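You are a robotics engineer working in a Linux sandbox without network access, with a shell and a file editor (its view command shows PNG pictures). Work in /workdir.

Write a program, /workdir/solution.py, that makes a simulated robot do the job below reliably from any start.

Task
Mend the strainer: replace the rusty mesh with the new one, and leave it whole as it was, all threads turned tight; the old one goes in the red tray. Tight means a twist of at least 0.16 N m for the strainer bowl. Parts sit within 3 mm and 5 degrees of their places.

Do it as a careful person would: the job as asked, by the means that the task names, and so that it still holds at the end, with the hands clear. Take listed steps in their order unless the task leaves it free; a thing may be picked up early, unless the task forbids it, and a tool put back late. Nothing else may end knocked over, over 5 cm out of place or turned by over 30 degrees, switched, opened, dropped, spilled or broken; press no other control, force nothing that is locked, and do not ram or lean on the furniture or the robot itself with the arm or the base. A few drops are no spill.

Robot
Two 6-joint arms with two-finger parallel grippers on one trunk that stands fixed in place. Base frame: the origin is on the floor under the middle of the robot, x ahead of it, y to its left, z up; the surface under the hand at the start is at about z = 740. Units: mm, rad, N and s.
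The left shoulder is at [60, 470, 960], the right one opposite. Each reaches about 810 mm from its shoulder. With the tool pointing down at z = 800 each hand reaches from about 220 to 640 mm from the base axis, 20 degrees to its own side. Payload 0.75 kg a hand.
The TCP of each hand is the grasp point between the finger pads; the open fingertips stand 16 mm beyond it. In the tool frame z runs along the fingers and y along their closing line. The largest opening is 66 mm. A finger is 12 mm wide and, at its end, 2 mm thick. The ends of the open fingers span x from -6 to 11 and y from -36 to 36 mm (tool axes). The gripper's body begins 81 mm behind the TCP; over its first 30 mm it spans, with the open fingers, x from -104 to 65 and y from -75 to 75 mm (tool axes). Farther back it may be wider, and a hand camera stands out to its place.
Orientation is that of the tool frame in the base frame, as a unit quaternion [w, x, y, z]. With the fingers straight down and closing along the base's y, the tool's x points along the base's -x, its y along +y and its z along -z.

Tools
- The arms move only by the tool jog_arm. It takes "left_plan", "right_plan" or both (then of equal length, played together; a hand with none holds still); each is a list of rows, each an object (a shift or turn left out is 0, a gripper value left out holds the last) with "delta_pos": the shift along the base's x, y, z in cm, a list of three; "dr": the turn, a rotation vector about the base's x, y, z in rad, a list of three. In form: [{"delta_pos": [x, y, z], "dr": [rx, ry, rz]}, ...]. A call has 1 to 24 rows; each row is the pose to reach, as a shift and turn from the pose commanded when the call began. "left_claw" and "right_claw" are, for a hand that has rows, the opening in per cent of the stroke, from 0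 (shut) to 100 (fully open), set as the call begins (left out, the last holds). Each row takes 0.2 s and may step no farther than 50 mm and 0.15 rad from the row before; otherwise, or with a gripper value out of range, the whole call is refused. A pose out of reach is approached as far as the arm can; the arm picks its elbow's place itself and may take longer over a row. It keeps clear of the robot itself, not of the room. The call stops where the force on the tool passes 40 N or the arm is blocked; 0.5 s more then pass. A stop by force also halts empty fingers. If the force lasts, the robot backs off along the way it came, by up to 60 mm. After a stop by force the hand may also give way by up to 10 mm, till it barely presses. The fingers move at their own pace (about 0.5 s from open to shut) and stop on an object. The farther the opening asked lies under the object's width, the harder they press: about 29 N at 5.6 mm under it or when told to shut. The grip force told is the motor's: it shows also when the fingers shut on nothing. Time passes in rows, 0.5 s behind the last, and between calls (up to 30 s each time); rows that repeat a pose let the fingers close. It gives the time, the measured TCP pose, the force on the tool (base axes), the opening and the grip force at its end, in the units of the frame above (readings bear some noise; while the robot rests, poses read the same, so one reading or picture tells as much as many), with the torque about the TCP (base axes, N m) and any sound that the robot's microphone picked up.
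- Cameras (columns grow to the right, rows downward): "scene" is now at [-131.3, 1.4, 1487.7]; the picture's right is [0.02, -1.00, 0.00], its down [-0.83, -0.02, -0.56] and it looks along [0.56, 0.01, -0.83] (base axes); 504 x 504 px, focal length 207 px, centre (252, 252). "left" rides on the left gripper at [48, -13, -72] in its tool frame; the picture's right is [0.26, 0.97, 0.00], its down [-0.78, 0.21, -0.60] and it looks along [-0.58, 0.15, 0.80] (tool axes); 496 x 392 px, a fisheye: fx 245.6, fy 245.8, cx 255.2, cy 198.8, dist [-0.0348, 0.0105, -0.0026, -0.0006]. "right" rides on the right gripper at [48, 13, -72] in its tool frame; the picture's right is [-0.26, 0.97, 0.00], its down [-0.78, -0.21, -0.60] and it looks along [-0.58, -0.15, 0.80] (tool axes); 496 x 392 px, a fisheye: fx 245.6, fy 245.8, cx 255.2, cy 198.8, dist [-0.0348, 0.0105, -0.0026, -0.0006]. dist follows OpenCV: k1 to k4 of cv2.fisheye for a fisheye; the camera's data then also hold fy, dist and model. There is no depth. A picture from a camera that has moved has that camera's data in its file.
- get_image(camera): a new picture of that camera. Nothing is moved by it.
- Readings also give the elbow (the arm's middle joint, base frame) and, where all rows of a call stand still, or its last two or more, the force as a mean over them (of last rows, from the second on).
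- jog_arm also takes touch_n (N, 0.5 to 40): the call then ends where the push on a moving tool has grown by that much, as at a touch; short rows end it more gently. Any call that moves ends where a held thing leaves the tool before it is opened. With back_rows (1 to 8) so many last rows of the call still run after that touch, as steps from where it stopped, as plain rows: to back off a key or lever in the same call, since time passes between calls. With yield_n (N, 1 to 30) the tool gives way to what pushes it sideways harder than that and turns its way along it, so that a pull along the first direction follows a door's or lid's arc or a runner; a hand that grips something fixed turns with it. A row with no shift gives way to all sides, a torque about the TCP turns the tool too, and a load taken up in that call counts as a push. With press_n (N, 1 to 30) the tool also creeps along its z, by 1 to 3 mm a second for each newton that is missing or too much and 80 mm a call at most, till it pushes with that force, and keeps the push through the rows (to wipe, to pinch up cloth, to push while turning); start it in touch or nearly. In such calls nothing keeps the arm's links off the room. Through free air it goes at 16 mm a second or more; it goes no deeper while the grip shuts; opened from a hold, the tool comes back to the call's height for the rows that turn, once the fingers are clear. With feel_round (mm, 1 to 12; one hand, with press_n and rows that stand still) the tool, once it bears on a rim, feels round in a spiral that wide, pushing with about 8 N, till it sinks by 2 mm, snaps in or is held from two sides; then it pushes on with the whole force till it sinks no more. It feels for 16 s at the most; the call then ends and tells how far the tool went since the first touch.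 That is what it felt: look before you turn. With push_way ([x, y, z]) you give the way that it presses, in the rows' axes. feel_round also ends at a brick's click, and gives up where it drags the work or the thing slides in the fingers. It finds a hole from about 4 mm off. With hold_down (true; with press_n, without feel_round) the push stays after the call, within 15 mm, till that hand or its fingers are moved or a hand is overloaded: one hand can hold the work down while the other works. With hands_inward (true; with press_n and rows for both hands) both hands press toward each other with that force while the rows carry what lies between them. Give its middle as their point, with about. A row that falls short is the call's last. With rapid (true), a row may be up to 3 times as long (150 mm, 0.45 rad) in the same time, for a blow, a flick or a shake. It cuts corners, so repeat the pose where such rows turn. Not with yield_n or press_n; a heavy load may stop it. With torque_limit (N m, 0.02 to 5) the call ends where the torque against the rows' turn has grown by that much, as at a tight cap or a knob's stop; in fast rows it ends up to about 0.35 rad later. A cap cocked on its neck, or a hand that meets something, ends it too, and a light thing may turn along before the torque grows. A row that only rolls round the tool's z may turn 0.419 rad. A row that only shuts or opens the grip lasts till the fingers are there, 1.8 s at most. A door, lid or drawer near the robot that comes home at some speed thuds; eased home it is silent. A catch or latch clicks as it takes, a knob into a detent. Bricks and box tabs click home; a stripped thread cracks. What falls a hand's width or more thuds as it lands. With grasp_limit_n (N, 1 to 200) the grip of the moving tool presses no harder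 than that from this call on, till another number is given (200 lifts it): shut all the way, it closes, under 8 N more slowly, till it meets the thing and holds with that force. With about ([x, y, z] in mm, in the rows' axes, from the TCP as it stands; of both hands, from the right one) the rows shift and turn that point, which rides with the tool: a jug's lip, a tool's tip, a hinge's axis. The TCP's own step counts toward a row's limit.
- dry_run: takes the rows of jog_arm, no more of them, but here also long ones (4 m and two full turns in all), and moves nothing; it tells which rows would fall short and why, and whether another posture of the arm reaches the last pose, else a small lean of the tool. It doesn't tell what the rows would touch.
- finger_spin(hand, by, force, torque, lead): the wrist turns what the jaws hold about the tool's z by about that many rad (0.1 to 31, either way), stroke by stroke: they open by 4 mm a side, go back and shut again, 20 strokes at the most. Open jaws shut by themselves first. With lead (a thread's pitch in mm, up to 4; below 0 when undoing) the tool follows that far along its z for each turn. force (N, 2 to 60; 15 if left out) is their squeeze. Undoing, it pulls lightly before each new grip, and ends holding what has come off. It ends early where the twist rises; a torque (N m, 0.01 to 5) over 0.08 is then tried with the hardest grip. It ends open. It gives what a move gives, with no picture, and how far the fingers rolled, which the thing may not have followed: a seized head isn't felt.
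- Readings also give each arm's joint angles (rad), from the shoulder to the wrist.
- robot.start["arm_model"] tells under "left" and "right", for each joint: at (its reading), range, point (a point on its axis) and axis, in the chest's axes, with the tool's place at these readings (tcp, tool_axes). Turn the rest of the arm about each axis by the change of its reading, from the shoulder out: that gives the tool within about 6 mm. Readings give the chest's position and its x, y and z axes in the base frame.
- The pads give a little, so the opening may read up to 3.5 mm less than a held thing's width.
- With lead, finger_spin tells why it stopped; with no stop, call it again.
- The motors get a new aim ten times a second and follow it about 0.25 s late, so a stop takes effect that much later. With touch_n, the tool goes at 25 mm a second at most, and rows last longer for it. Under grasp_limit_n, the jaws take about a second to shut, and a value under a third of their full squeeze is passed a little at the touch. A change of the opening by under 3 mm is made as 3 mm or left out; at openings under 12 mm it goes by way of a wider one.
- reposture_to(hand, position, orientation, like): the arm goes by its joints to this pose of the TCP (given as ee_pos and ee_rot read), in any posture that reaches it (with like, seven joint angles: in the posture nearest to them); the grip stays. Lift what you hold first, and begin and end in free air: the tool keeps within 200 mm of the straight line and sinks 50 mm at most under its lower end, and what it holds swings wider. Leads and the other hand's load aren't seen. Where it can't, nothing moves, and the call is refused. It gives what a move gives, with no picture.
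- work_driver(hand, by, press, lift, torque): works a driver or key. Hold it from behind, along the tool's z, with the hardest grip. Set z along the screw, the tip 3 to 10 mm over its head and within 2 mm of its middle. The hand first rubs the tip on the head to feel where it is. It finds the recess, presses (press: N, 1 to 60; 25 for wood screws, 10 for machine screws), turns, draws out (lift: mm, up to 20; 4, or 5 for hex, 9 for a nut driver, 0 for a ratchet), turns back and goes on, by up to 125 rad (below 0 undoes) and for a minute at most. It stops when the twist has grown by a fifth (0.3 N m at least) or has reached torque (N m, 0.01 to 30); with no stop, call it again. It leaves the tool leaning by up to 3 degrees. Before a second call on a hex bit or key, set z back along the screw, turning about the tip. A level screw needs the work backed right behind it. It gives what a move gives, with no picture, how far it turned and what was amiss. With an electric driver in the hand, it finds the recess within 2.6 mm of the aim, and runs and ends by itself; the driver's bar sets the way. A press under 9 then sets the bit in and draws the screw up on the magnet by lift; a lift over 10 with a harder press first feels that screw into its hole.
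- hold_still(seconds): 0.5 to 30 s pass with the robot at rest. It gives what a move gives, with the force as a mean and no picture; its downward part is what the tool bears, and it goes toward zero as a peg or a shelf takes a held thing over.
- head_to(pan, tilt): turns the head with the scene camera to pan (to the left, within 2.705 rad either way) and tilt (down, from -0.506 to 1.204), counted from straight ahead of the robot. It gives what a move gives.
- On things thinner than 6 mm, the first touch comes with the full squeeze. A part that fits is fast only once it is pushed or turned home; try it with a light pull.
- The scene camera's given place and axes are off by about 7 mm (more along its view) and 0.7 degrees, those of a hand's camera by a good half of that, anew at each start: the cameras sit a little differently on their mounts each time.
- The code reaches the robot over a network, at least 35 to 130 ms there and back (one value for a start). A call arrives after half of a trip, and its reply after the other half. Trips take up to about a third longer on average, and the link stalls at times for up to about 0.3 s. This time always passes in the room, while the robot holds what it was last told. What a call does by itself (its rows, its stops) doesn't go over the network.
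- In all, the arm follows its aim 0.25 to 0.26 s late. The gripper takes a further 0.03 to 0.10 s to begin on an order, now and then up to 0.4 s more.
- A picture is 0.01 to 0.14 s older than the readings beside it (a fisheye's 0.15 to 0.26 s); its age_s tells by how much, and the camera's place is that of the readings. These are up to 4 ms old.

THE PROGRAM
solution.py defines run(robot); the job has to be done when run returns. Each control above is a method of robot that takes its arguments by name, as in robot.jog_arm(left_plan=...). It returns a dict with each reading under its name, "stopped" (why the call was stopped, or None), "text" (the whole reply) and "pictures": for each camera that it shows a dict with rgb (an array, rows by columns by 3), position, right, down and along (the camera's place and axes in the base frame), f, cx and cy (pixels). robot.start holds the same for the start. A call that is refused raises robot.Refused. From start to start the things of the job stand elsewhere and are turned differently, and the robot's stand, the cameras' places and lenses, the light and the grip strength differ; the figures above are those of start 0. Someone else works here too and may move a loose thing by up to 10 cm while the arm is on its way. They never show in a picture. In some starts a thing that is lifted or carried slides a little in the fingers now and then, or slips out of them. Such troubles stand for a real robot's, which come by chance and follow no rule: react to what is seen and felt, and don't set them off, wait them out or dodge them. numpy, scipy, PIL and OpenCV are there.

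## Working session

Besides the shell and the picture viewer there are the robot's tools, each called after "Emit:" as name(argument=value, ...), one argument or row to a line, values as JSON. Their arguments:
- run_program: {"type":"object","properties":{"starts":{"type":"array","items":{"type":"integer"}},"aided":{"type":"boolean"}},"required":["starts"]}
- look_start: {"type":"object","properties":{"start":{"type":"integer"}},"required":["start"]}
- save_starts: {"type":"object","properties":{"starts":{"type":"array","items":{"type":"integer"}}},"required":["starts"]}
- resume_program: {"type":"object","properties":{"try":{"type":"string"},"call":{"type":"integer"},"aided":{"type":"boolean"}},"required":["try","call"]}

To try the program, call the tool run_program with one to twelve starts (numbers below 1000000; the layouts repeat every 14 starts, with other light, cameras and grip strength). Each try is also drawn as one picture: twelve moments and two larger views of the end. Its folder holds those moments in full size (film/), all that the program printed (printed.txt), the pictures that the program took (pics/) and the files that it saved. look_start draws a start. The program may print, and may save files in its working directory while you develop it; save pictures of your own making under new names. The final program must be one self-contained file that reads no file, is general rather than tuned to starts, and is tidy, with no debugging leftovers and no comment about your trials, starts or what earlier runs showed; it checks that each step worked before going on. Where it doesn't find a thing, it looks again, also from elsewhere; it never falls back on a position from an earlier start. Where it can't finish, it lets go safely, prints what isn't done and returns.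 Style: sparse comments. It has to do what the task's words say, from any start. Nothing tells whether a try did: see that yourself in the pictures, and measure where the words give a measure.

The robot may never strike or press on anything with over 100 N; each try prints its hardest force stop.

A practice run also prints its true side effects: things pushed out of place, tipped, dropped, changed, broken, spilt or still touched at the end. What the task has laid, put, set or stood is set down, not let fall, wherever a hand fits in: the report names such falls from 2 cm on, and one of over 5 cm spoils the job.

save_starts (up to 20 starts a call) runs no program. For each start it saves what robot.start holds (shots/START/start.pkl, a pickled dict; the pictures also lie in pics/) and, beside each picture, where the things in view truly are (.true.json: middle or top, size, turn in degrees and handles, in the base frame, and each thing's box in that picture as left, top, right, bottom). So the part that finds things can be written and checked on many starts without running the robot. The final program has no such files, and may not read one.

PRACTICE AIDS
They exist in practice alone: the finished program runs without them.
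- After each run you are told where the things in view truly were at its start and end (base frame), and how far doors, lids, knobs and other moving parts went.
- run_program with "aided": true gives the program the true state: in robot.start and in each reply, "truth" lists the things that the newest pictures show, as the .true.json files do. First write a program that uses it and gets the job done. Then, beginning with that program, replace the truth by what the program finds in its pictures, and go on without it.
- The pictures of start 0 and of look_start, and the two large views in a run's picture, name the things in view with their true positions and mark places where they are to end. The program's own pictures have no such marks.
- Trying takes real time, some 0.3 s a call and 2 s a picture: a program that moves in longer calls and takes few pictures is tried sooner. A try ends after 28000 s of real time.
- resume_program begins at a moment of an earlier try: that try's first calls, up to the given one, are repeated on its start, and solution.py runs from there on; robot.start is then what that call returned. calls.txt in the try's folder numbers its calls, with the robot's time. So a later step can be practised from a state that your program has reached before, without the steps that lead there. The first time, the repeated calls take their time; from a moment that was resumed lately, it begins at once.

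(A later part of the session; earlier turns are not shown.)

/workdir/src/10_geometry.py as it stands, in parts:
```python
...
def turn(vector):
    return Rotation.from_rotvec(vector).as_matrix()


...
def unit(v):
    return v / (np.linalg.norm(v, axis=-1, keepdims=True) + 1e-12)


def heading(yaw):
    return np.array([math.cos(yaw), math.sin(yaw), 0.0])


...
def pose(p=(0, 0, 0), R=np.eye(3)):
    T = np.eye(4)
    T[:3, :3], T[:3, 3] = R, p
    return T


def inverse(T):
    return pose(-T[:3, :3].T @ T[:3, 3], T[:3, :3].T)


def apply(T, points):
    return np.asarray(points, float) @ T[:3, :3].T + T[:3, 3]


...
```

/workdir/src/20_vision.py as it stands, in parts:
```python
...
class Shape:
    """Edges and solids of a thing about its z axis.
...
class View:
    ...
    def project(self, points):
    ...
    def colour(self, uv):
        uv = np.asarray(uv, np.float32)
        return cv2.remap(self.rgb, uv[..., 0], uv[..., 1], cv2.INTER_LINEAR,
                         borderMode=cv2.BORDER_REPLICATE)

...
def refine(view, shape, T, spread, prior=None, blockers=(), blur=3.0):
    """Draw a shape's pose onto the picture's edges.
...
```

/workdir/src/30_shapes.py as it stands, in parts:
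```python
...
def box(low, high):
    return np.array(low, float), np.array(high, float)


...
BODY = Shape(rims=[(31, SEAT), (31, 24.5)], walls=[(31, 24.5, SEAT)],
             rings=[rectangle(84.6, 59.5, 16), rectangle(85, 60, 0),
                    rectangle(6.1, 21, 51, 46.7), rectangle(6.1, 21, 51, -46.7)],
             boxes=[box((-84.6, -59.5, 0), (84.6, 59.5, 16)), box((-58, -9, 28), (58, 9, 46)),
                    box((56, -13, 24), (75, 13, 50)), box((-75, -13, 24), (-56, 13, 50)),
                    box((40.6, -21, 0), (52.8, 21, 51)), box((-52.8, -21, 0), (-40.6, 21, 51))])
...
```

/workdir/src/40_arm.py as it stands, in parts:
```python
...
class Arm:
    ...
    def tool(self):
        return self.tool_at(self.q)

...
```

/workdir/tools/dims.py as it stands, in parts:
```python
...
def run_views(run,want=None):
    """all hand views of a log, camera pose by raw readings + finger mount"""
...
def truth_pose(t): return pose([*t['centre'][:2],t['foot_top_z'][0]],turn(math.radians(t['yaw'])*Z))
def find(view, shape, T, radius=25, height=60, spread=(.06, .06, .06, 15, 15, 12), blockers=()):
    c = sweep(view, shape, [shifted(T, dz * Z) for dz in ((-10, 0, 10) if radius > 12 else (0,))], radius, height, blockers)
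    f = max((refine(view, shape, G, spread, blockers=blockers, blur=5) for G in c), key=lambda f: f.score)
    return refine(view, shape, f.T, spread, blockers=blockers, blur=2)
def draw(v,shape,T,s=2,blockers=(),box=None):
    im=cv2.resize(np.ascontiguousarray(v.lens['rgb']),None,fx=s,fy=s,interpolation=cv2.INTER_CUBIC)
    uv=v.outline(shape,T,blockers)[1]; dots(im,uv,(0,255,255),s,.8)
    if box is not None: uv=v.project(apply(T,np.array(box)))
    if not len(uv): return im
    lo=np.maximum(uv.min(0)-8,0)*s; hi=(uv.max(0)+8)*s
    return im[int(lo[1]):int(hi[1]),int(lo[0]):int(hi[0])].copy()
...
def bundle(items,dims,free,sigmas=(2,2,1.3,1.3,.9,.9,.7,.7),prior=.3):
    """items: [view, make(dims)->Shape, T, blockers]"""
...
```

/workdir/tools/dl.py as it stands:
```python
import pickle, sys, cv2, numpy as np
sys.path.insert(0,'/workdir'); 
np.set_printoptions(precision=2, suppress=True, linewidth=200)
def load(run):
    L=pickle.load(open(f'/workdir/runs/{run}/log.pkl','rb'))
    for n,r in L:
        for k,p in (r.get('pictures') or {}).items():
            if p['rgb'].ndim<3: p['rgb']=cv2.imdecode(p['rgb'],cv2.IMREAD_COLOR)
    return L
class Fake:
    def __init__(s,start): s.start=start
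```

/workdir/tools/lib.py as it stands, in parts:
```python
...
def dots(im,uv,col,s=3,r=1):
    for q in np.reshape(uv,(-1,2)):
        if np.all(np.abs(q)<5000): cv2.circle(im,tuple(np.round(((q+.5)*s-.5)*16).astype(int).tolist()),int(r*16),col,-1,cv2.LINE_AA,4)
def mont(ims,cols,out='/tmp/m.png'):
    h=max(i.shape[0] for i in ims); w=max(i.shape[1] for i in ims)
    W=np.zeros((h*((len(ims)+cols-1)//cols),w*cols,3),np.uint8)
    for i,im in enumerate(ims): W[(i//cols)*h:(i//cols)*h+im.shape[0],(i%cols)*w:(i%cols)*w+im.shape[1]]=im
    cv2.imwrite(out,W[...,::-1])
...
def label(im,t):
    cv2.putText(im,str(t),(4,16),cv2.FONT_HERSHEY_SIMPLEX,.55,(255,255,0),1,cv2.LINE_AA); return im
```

View /tmp/m.png

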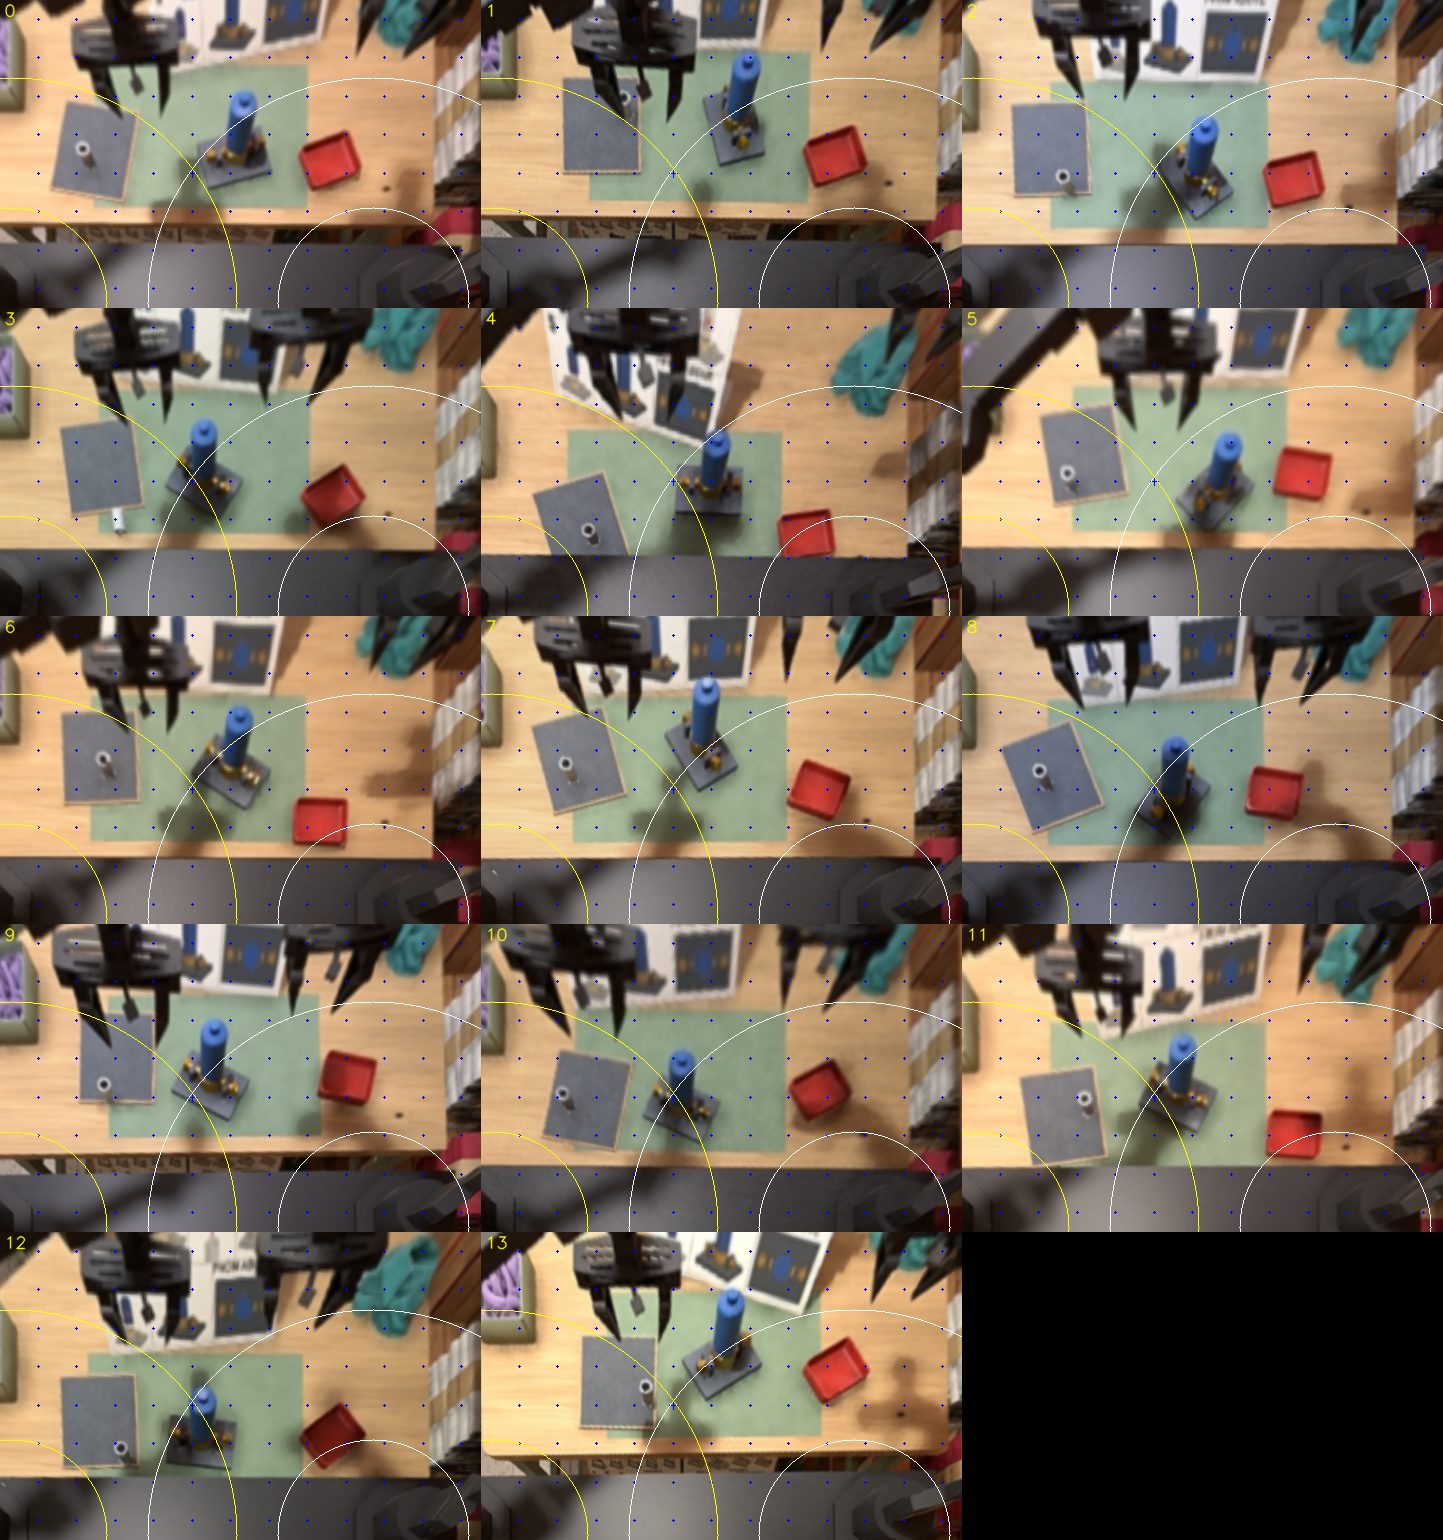

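```bash
cd /workdir && cat > /tmp/a.py <<'E'
import sys; sys.path.insert(0,'/workdir/tools')
from dims import *
L=load('011_start0')
print([(i,list(r['pictures'])[0][0]) for i,(n,r) in enumerate(L) if n=='get_image' and i<180])
ims=[]
for i in (42,45,47,156,159,162,165,168):
    for j in range(i,i+3):
        if L[j][0]=='get_image' and 'right' in L[j][1]['pictures']:
            ims.append(label(np.ascontiguousarray(L[j][1]['pictures']['right']['rgb']).copy(),j)); break
for j in range(169,178):
    if L[j][0]=='get_image' and 'right' in L[j][1]['pictures']: ims.append(label(np.ascontiguousarray(L[j][1]['pictures']['right']['rgb']).copy(),j))
mont(ims[:9],3)
E
python3 /tmp/a.py
```

```text
[(3, 'r'), (5, 'r'), (7, 'r'), (9, 'r'), (15, 'r'), (21, 'r'), (25, 'l'), (27, 'r'), (35, 'r'), (42, 'r'), (45, 'r'), (47, 'r'), (48, 'l'), (52, 'l'), (54, 'l'), (56, 'l'), (58, 'l'), (60, 'l'), (62, 'l'), (64, 'l'), (66, 'l'), (68, 'l'), (70, 'l'), (76, 'l'), (78, 'l'), (80, 'l'), (82, 'l'), (84, 'l'), (86, 'l'), (92, 'l'), (94, 'l'), (96, 'l'), (98, 'l'), (100, 'l'), (102, 'l'), (108, 'l'), (110, 'l'), (112, 'l'), (114, 'l'), (116, 'l'), (122, 'l'), (124, 'l'), (126, 'l'), (128, 'l'), (130, 'l'), (136, 'l'), (138, 'l'), (140, 'l'), (142, 'l'), (144, 'l'), (150, 'l'), (155, 'l'), (156, 'r'), (157, 'r'), (159, 'r'), (160, 'l'), (162, 'r'), (163, 'l'), (165, 'r'), (166, 'l'), (168, 'r'), (175, 'r'), (178, 'r')]
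```

View /tmp/m.png

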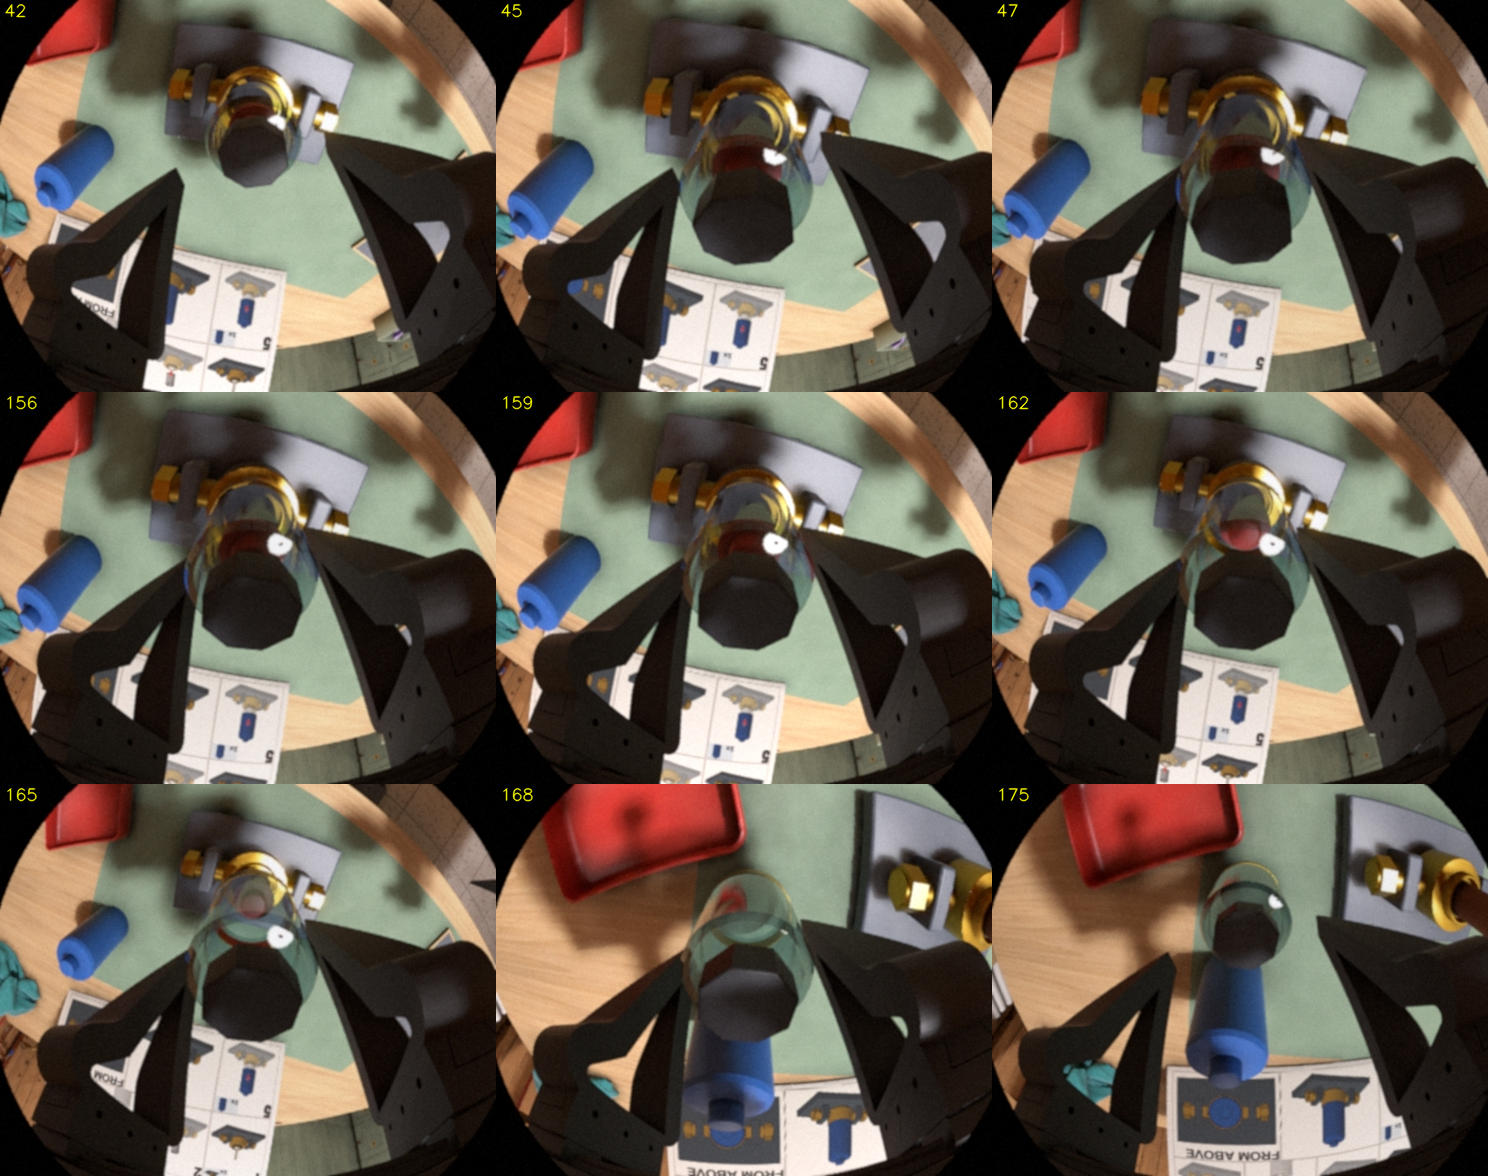

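```bash
cd /workdir && cat > /tmp/a.py <<'E'
import sys; sys.path.insert(0,'/workdir/tools')
from dims import *
L=load('011_start0')
ims=[]
def crop(i,c,x0,y0,w,h,s):
    im=L[i][1]['pictures'][c]['rgb'][y0:y0+h,x0:x0+w]
    return label(cv2.resize(np.ascontiguousarray(im),None,fx=s,fy=s,interpolation=cv2.INTER_CUBIC),i)
for i in (47,165,168): ims.append(crop(i,'right',170,55,165,220,3))
ims.append(crop(175,'right',195,65,110,146,4.5))
ims.append(crop(42,'right',195,55,110,146,4.5))
im=L[166][1]['pictures']['left']['rgb']; ims.append(label(np.ascontiguousarray(im).copy(),166))
mont(ims,3)
E
python3 /tmp/a.py
```

```text
(no output)
```

View /tmp/m.png

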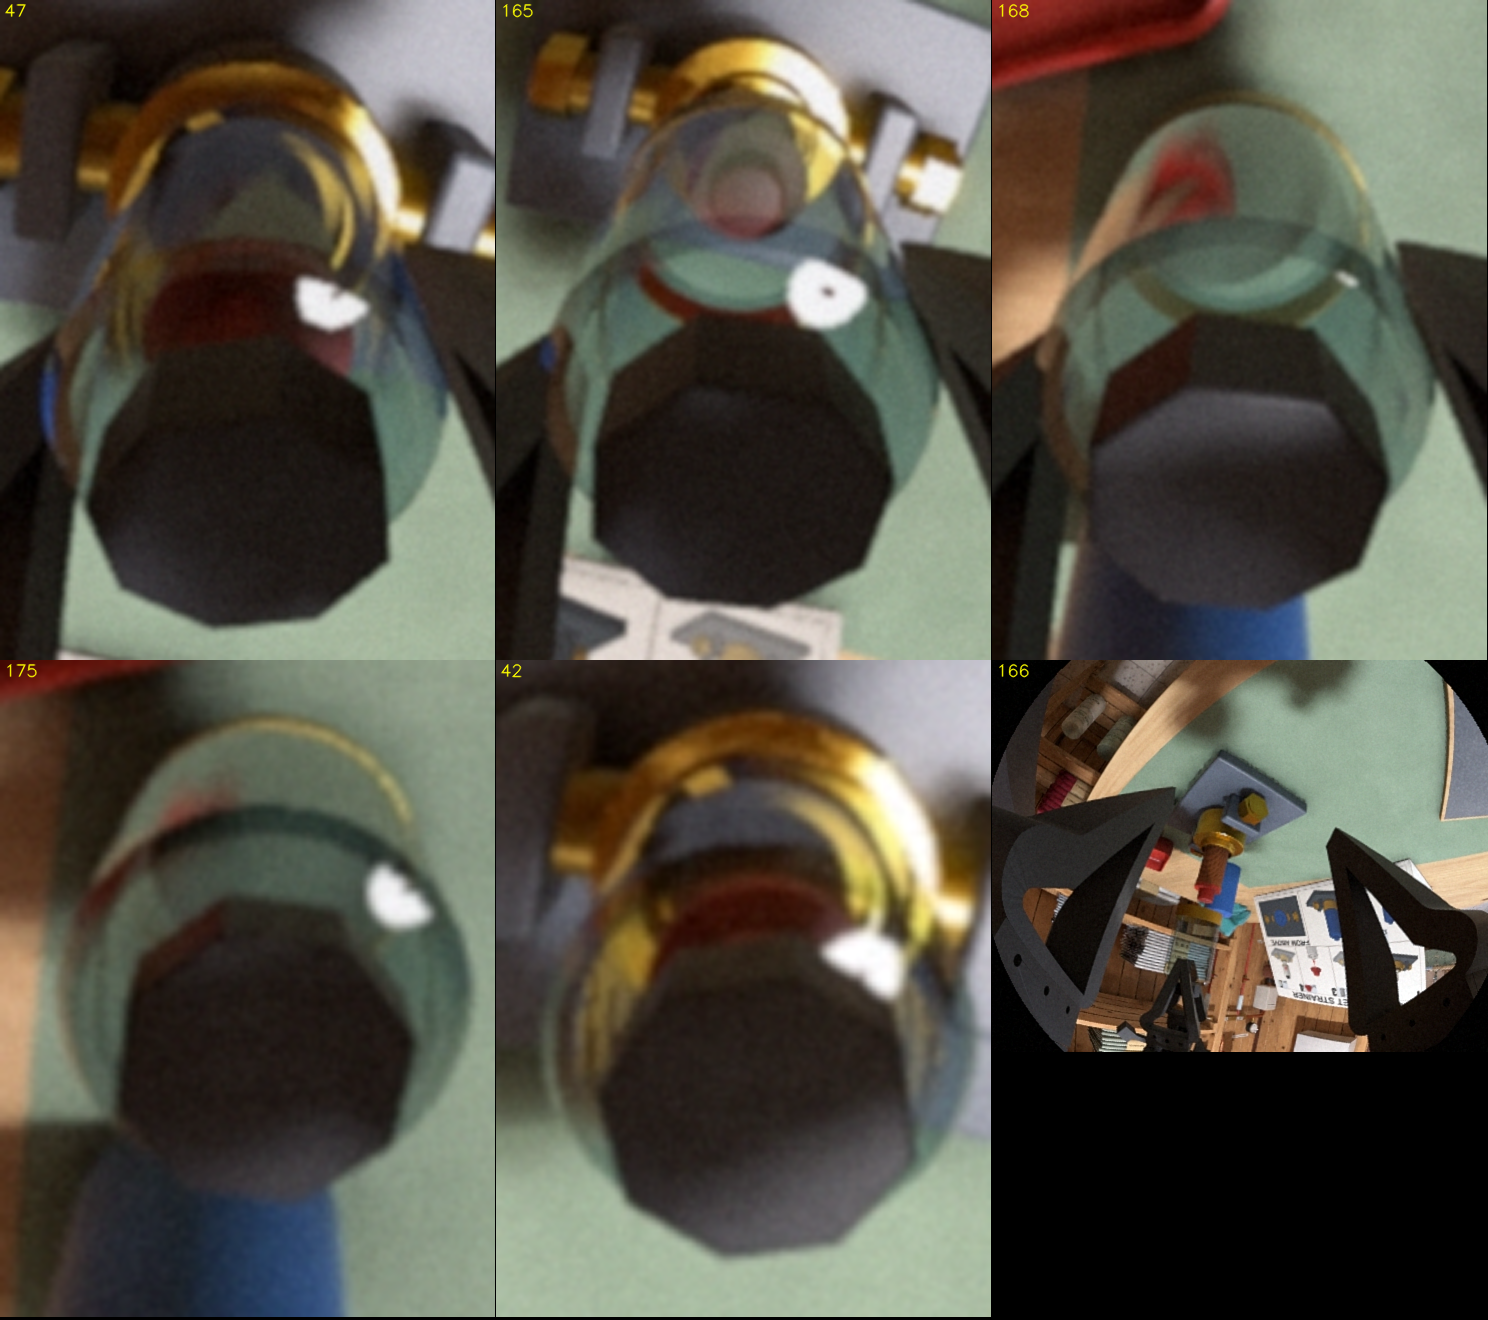

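```bash
cd /workdir && cat > tools/dims3.py <<'E'
import sys; sys.path.insert(0,'/workdir/tools')
from dims import *
def octagon(r,z): return np.array([r*heading(k*math.pi/4)+z*Z for k in range(8)])
def jar(d): return Shape(rims=[(d['r'],d['h']),(d['rf'],0)],glass=[(d['r'],0,d['h'])],rings=[octagon(d['k'],93),octagon(d['k'],d['h'])],walls=[(d['k']*.92,d['h'],93),(d['r']-1.5,1,d['h']-1)])
d=dict(r=25,rf=25,h=81,k=15.5)
ids=[42,45,47,156,159,162,165,168,175]
V,arms=run_views('011_start0',ids); items=[]; ims=[]
for i in ids:
    v=V[i]; best=None
    T0=pose(v.tool[:3,3]+(70+(45 if i==42 else 50 if i==175 else 0))*v.tool[:3,2])
    for yaw in np.arange(4)*math.pi/16:
        f=find(v,jar(d),T0@pose(R=turn(yaw*Z)),14,87,spread=(.03,.03,.2,8,8,6))
        if best is None or f.score>best.score: best=f
    g=inverse(v.tool)@best.T; print(i,round(best.score,2),g[:3,3],np.degrees(g[:3,2]))
    items.append([v,jar,best.T,()])
d=bundle(items,d,['r','rf','h','k'],(2,2,2,1.3,1.3,1.3,1.3)+(.9,)*10+(.7,)*8)
for i,(v,m,T,b) in zip(ids,items):
    f=refine(v,jar(d),T,(.1,.1,.1,5,5,5),blur=1.3); g=inverse(v.tool)@f.T; print(i,round(f.score,2),g[:3,3],np.degrees(g[:3,2]),apply(g,87*Z))
    ims.append(label(draw(v,jar(d),T,2),i))
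mont(ims,5)
E
python3 tools/dims3.py
```

```text
42 0.55 [ -1.4    2.24 120.73] [  1.07  -1.23 -57.27]
45 0.5 [-3.94 -3.4  75.96] [  1.09   1.66 -57.26]
47 0.56 [-2.34  1.96 67.05] [  2.05  -0.93 -57.25]
156 0.55 [-2.27  0.62 68.75] [  2.88   0.15 -57.22]
159 0.55 [-3.17  0.62 68.72] [  3.52   0.17 -57.19]
162 0.54 [-2.87 -0.07 68.73] [  3.29   0.61 -57.2 ]
165 0.52 [-3.28 -0.04 68.72] [  3.54   0.57 -57.18]
168 0.5 [ 0.04  0.81 68.18] [  1.64  -0.04 -57.27]
175 0.61 [ -2.27   0.1  126.76] [ -0.01   0.17 -57.3 ]
r=25.26(0.04) rf=25.62(0.05) h=81.00(0.55) k=15.70(0.03)
42 0.54 [ -2.43   2.15 122.2 ] [  1.4   -1.3  -57.26] [-0.31  0.18 35.25]
45 0.48 [-4.71 -3.6  76.54] [  1.25   1.64 -57.26] [ -2.82  -1.11 -10.41]
47 0.57 [-3.2   1.71 67.64] [  2.3   -0.89 -57.24] [  0.29   0.35 -19.28]
156 0.56 [-3.07  0.3  69.38] [  3.1    0.24 -57.21] [  1.63   0.66 -17.49]
159 0.54 [-3.82  0.2  69.4 ] [  3.58   0.34 -57.18] [  1.62   0.71 -17.43]
162 0.54 [-3.73 -0.43 69.4 ] [  3.54   0.71 -57.18] [  1.65   0.65 -17.43]
165 0.53 [-4.1  -0.25 69.43] [  3.76   0.63 -57.17] [  1.62   0.71 -17.38]
168 0.51 [-0.62  0.53 68.78] [  1.77   0.08 -57.27] [  2.06   0.65 -18.17]
175 0.58 [ -2.66  -0.24 127.7 ] [ -0.11   0.33 -57.29] [-2.83  0.26 40.7 ]
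```

View /tmp/m.png

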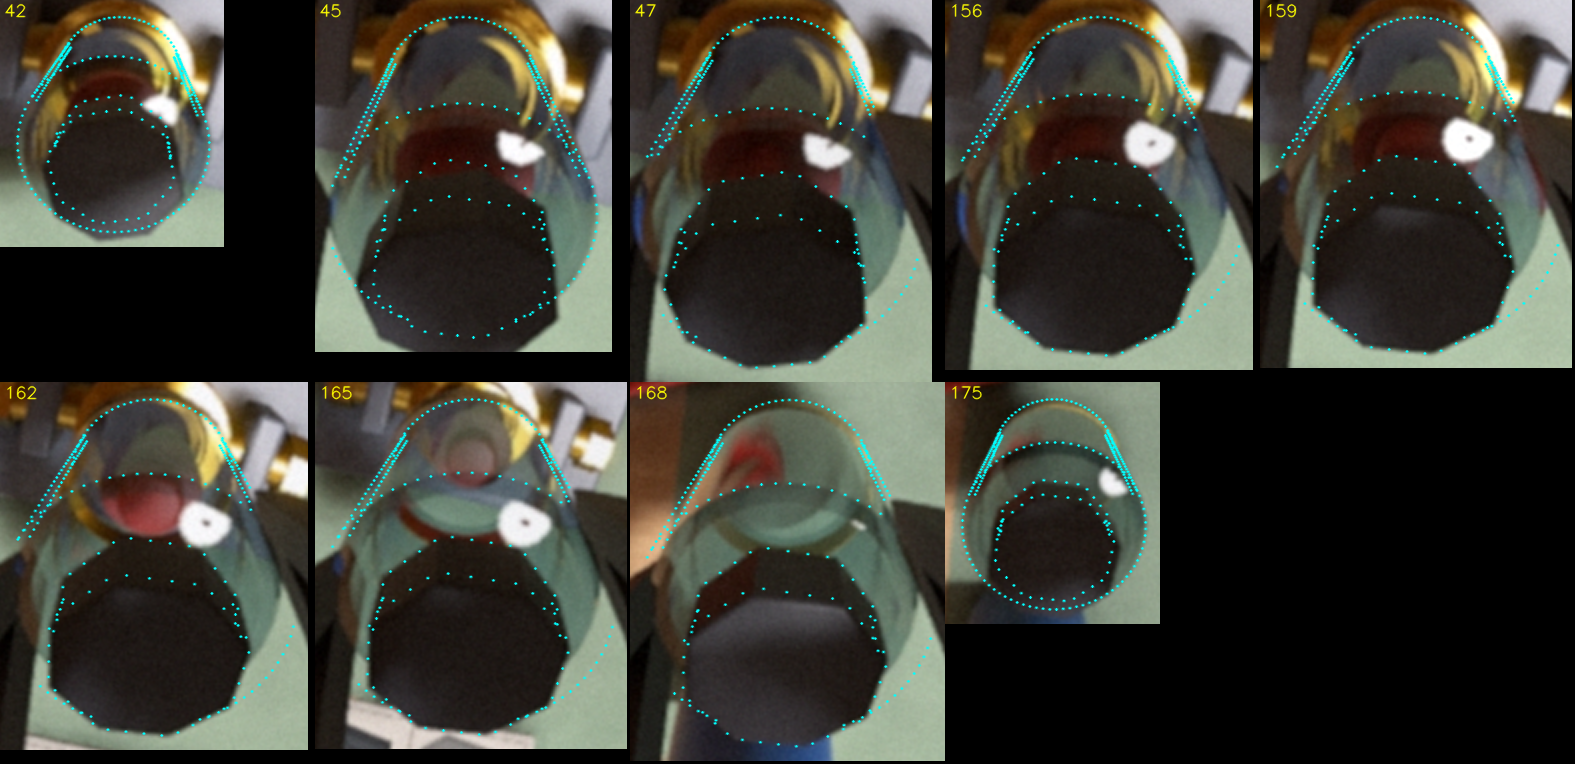

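```bash
cd /workdir && cat > tools/dims3.py <<'E'
import sys; sys.path.insert(0,'/workdir/tools')
from dims import *
def octagon(r,z): return np.array([r*heading(k*math.pi/4)+z*Z for k in range(8)])
def jar(d): return Shape(rims=[(d['r'],d['h']),(d['rf'],0)],glass=[(d['r'],0,d['h'])],rings=[octagon(d['k'],93),octagon(d['k'],d['h'])],walls=[(d['k']*.92,d['h'],93)],boxes=[box((-17,-17,1),(17,17,d['h']-1))])
ids=[42,45,47,156,159,162,165,168,175]
V,arms=run_views('011_start0',ids)
def fits(d):
    out=[]
    for i in ids:
        v=V[i]; best=None
        T0=pose(v.tool[:3,3]+(70+(45 if i==42 else 50 if i==175 else 0))*v.tool[:3,2])
        for yaw in np.arange(4)*math.pi/16:
            f=find(v,jar(d),T0@pose(R=turn(yaw*Z)),10,87,spread=(.03,.03,.2,8,8,6))
            if best is None or f.score>best.score: best=f
        out.append(best)
    return out
R={}
for k in (16.3,17.3,18):
    for h in (79,82,84.5):
        d=dict(r=25,rf=25,h=h,k=k); F=fits(d); R[k,h]=(np.mean([f.score for f in F]),d,F); print(k,h,np.array([f.score for f in F]))
_,d,F=max(R.values(),key=lambda r:r[0]); ims=[]
items=[[V[i],jar,f.T,()] for i,f in zip(ids,F)]
d=bundle(items,d,['r','rf','h','k'],(2,2,2,1.3,1.3,1.3,1.3)+(.9,)*10+(.7,)*8)
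for i,(v,m,T,b) in zip(ids,items):
    f=refine(v,jar(d),T,(.1,.1,.1,5,5,5),blur=1.3); g=inverse(v.tool)@f.T; print(i,round(f.score,2),g[:3,3],np.degrees(g[:3,2]),apply(g,87*Z))
    ims.append(label(draw(v,jar(d),T,2),i))
mont(ims,5)
E
python3 tools/dims3.py
```

```text
16.3 79 [0.56 0.54 0.54 0.54 0.53 0.53 0.53 0.56 0.61]
16.3 82 [0.53 0.48 0.55 0.52 0.52 0.52 0.53 0.54 0.57]
16.3 84.5 [0.57 0.49 0.52 0.48 0.47 0.51 0.5  0.51 0.56]
17.3 79 [0.58 0.56 0.58 0.54 0.54 0.57 0.56 0.58 0.59]
17.3 82 [0.56 0.51 0.52 0.49 0.49 0.53 0.51 0.55 0.6 ]
17.3 84.5 [0.58 0.5  0.5  0.46 0.45 0.49 0.49 0.5  0.62]
18 79 [0.54 0.6  0.59 0.53 0.51 0.57 0.55 0.55 0.64]
18 82 [0.58 0.5  0.55 0.47 0.48 0.51 0.51 0.53 0.61]
18 84.5 [0.57 0.48 0.5  0.51 0.44 0.52 0.48 0.5  0.57]
r=26.60(0.05) rf=26.93(0.04) h=75.75(0.04) k=18.61(0.04)
42 0.62 [ -4.77   1.39 126.1 ] [ -0.56  -1.32 -57.28] [-5.63 -0.61 39.13]
45 0.59 [-8.98 -3.34 78.15] [ -1.25  -0.15 -57.28] [-10.87  -3.57  -8.83]
47 0.6 [-8.91 -2.05 78.1 ] [ -1.19  -0.42 -57.28] [-10.71  -2.68  -8.88]
156 0.58 [-5.37 -0.79 76.56] [  1.16  -0.17 -57.28] [ -3.61  -1.04 -10.42]
159 0.57 [-5.04 -2.74 76.68] [  0.89   1.31 -57.27] [ -3.68  -0.75 -10.29]
162 0.6 [-6.84 -1.19 79.81] [ -1.02  -0.81 -57.28] [-8.4  -2.42 -7.17]
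165 0.58 [-6.56 -1.12 77.21] [  1.9    0.12 -57.26] [-3.67 -0.93 -9.75]
168 0.55 [-3.06 -0.43 78.8 ] [ -3.28  -1.34 -57.19] [-8.04 -2.47 -8.03]
175 0.64 [ -6.21  -1.26 129.  ] [  0.57   0.55 -57.29] [-5.35 -0.42 42.01]
```

View /tmp/m.png

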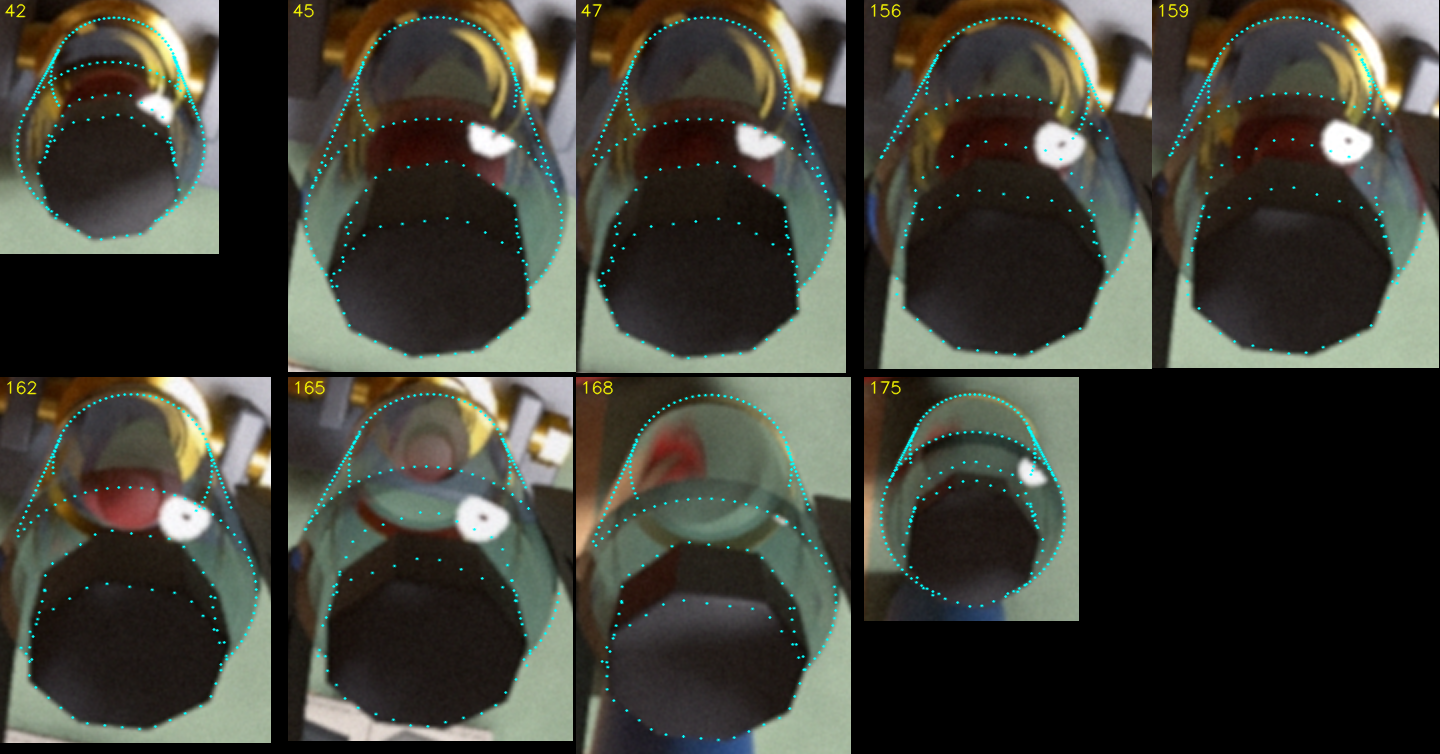

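```bash
cd /workdir && cat > /tmp/a.py <<'E'
import sys; sys.path.insert(0,'/workdir/tools')
from dims import *
ids=[42,47,48]
V,arms=run_views('011_start0',ids+[166,163,160]); ims=[]
BL=Shape(rims=[(25,0)],walls=[(25,0,93)])
Hs={}
for i in (42,47):
    v=V[i]; T=truth_pose(v.truth['strainer head'])
    f=find(v,BODY,T,25,30); f=refine(v,BODY,f.T,(.06,.06,.06,9,9,9),blockers=[(BL,f.T@pose(58*Z))],blur=2); Hs[i]=f.T
    g=inverse(v.tool)@f.T; print(i,f.score,g[:3,3],np.degrees(g[:3,2]),apply(g,128*Z))
    for z in (151,139,135,58):
        a=np.arange(-35,35,.2); P=np.stack(np.broadcast_arrays(a[:,None],a[None],float(z)),-1)
        im=(255*(v.colour(v.project(apply(f.T,P)))/255).clip(0,1)**.6).astype(np.uint8)
        for r in (16,25): dots(im,175+5*r*np.array([heading(t)[:2] for t in np.arange(48)*math.pi/24]),(0,255,255),1,.8)
        ims.append(label(im,f'{i} z{z}'))
for i in (48,160,163,166):
    v=V[i]; f=find(v,BODY,truth_pose(v.truth['strainer head']),25,30); T=f.T
    e=apply(inverse(T),v.eye); side=np.cross(Z,unit(e*[1,1,0])); z0={48:50,160:60,163:90,166:125}[i]
    a=np.arange(-55,55,110/350); P=a[None,:,None]*side+(z0+55-a)[:,None,None]*Z
    im=(255*(v.colour(v.project(apply(T,P)))/255).clip(0,1)**.6).astype(np.uint8)
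    dots(im,np.array([[175+x*350/110,(z0+110-z)*350/110] for x in(-25,0,25) for z in range(z0,z0+110,10)]),(0,255,255),1,.8)
    ims.append(label(im,f'{i} z0={z0}'))
mont(ims,4)
E
python3 /tmp/a.py
```

```text
42 0.6747180515807323 [ -0.01   0.92 174.28] [  0.63   0.08 -57.29] [ 1.4   1.1  46.29]
47 0.6643823068145293 [  0.43   1.26 129.47] [ -0.64  -0.53 -57.29] [-1.01  0.09  1.49]
```

View /tmp/m.png

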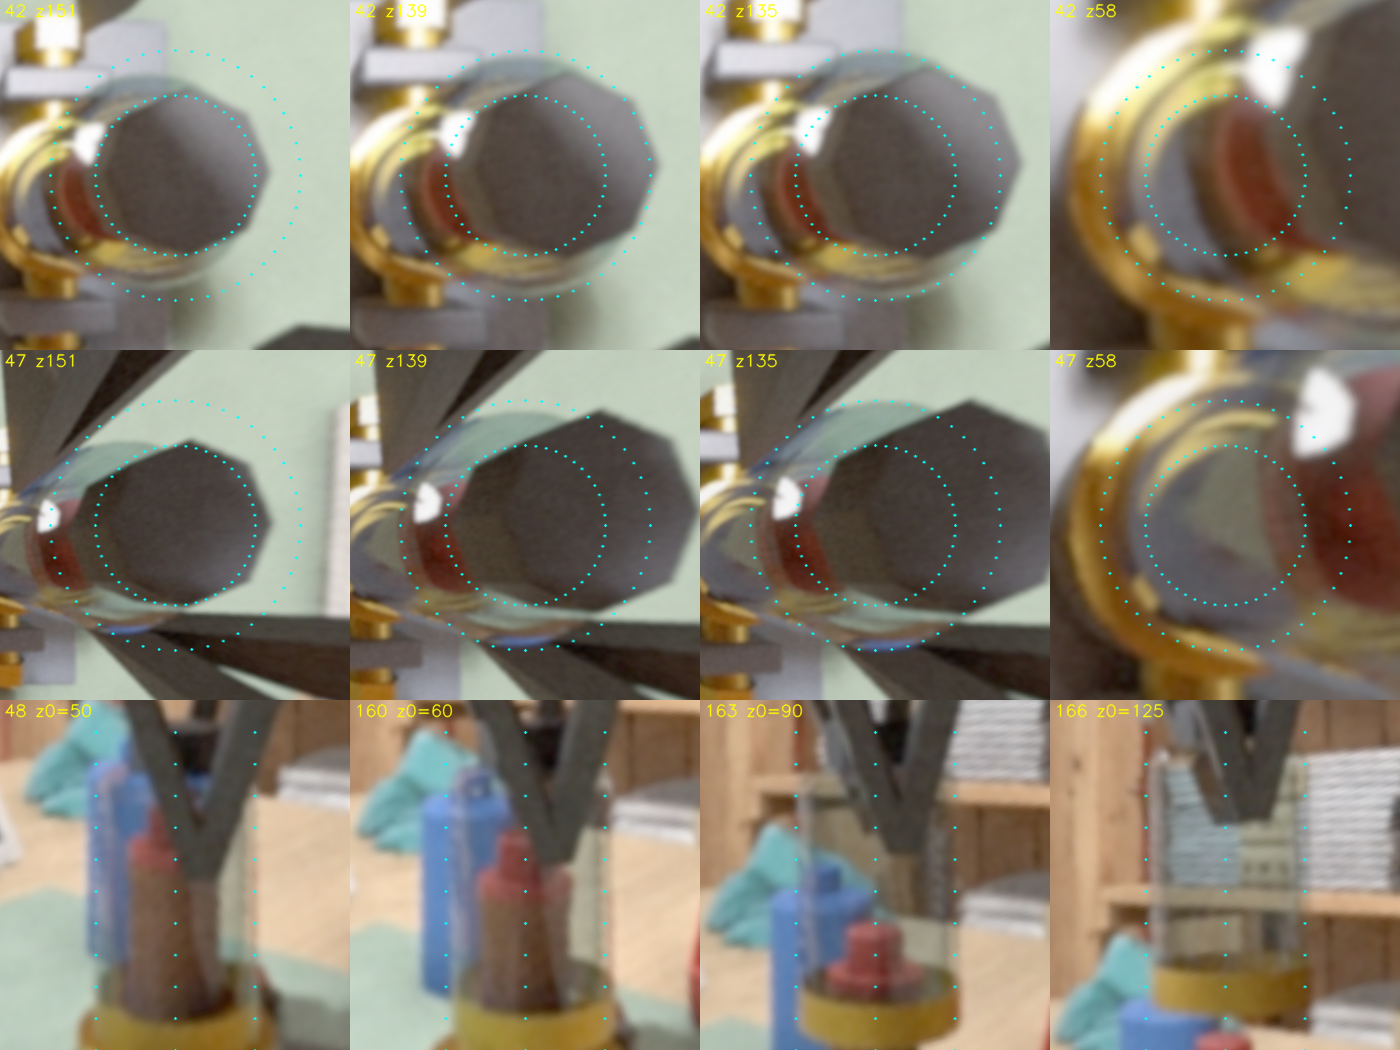

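```bash
cd /workdir && cat > tools/dims3.py <<'E'
import sys; sys.path.insert(0,'/workdir/tools')
from dims import *
def octagon(r,z): return np.array([r*heading(k*math.pi/4)+z*Z for k in range(8)])
def jar(d): return Shape(rims=[(d['r'],d['h']),(d['rf'],0)],glass=[(d['r'],12,79.5)],rings=[octagon(d['k'],d['t']),octagon(d['k'],d['hk'])],walls=[(d['k']*.92,d['hk'],d['t'])],boxes=[box((-17,-17,1),(17,17,d['h']-1))])
ids=[42,45,47,156,159,162,165,168,175]
V,arms=run_views('011_start0',ids)
def fits(d):
    out=[]
    for i in ids:
        v=V[i]; best=None
        T0=pose(v.tool[:3,3]+(71+(45 if i==42 else 50 if i==175 else 0))*v.tool[:3,2])
        for yaw in np.arange(4)*math.pi/16:
            f=find(v,jar(d),T0@pose(R=turn(yaw*Z)),6,87,spread=(.02,.02,.2,3,3,2))
            if best is None or f.score>best.score: best=f
        out.append(best)
    return out
R={}
for r in (24,24.5):
  for k in (16.5,17.2):
    for h,hk in ((81,81),(79,79),(80,81.5)):
        d=dict(r=r,rf=25,h=h,k=k,hk=hk,t=93); F=fits(d); R[r,k,h]=(np.mean([f.score for f in F]),d,F); print(r,k,h,np.array([f.score for f in F]),round(R[r,k,h][0],3))
_,d,F=max(R.values(),key=lambda r:r[0]); ims=[]
items=[[V[i],jar,f.T,()] for i,f in zip(ids,F)]
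d=bundle(items,d,['r','h','k','hk'],(1.3,1.3,1.3,1.3)+(.9,)*10+(.7,)*8)
for i,(v,m,T,b) in zip(ids,items):
    f=refine(v,jar(d),T,(.1,.1,.1,5,5,5),blur=1.3); g=inverse(v.tool)@f.T; print(i,round(f.score,2),g[:3,3],np.degrees(g[:3,2]),apply(g,87*Z))
    ims.append(label(draw(v,jar(d),T,2),i))
mont(ims,5)
E
python3 tools/dims3.py
```

```text
24 16.5 81 [0.57 0.54 0.57 0.55 0.52 0.54 0.54 0.5  0.57] 0.544
24 16.5 79 [0.58 0.54 0.58 0.56 0.53 0.56 0.55 0.57 0.57] 0.562
24 16.5 80 [0.57 0.53 0.56 0.55 0.52 0.54 0.52 0.51 0.58] 0.543
24 17.2 81 [0.64 0.57 0.6  0.49 0.5  0.56 0.54 0.5  0.63] 0.559
24 17.2 79 [0.66 0.61 0.6  0.53 0.51 0.55 0.54 0.54 0.64] 0.576
24 17.2 80 [0.64 0.56 0.58 0.5  0.49 0.55 0.5  0.53 0.63] 0.554
24.5 16.5 81 [0.56 0.51 0.54 0.53 0.55 0.53 0.57 0.52 0.56] 0.543
24.5 16.5 79 [0.58 0.53 0.55 0.54 0.54 0.54 0.53 0.53 0.58] 0.548
24.5 16.5 80 [0.56 0.54 0.54 0.56 0.55 0.53 0.57 0.53 0.59] 0.553
24.5 17.2 81 [0.59 0.52 0.58 0.51 0.52 0.51 0.53 0.53 0.59] 0.542
24.5 17.2 79 [0.63 0.59 0.53 0.55 0.51 0.61 0.56 0.56 0.6 ] 0.571
24.5 17.2 80 [0.59 0.51 0.55 0.54 0.51 0.51 0.54 0.49 0.58] 0.538
r=24.59(0.03) h=77.09(0.03) k=17.52(0.02) hk=78.35(0.05)
42 0.66 [ -1.58   2.33 119.14] [ -0.4   -1.39 -57.28] [-2.18  0.23 32.17]
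45 0.62 [-3.1   0.36 73.37] [ -1.91  -1.83 -57.23] [ -6.01  -2.43 -13.54]
47 0.65 [-2.89  1.81 73.46] [ -2.09  -2.21 -57.21] [ -6.07  -1.55 -13.42]
156 0.56 [-2.59 -0.14 72.91] [  1.7    0.26 -57.27] [ -0.01   0.26 -14.05]
159 0.52 [-2.92 -0.84 72.41] [  2.11   0.58 -57.25] [  0.28   0.04 -14.53]
162 0.56 [-3.12 -0.58 73.08] [  2.04   0.55 -57.26] [ -0.02   0.25 -13.86]
165 0.58 [-4.21 -0.08 75.65] [ -0.05  -0.66 -57.29] [ -4.29  -1.08 -11.35]
168 0.56 [ 0.01 -0.13 72.77] [  0.01   0.32 -57.29] [  0.03   0.36 -14.23]
175 0.6 [ -4.33  -1.98 126.43] [ -0.82   0.85 -57.28] [-5.57 -0.69 39.44]
```

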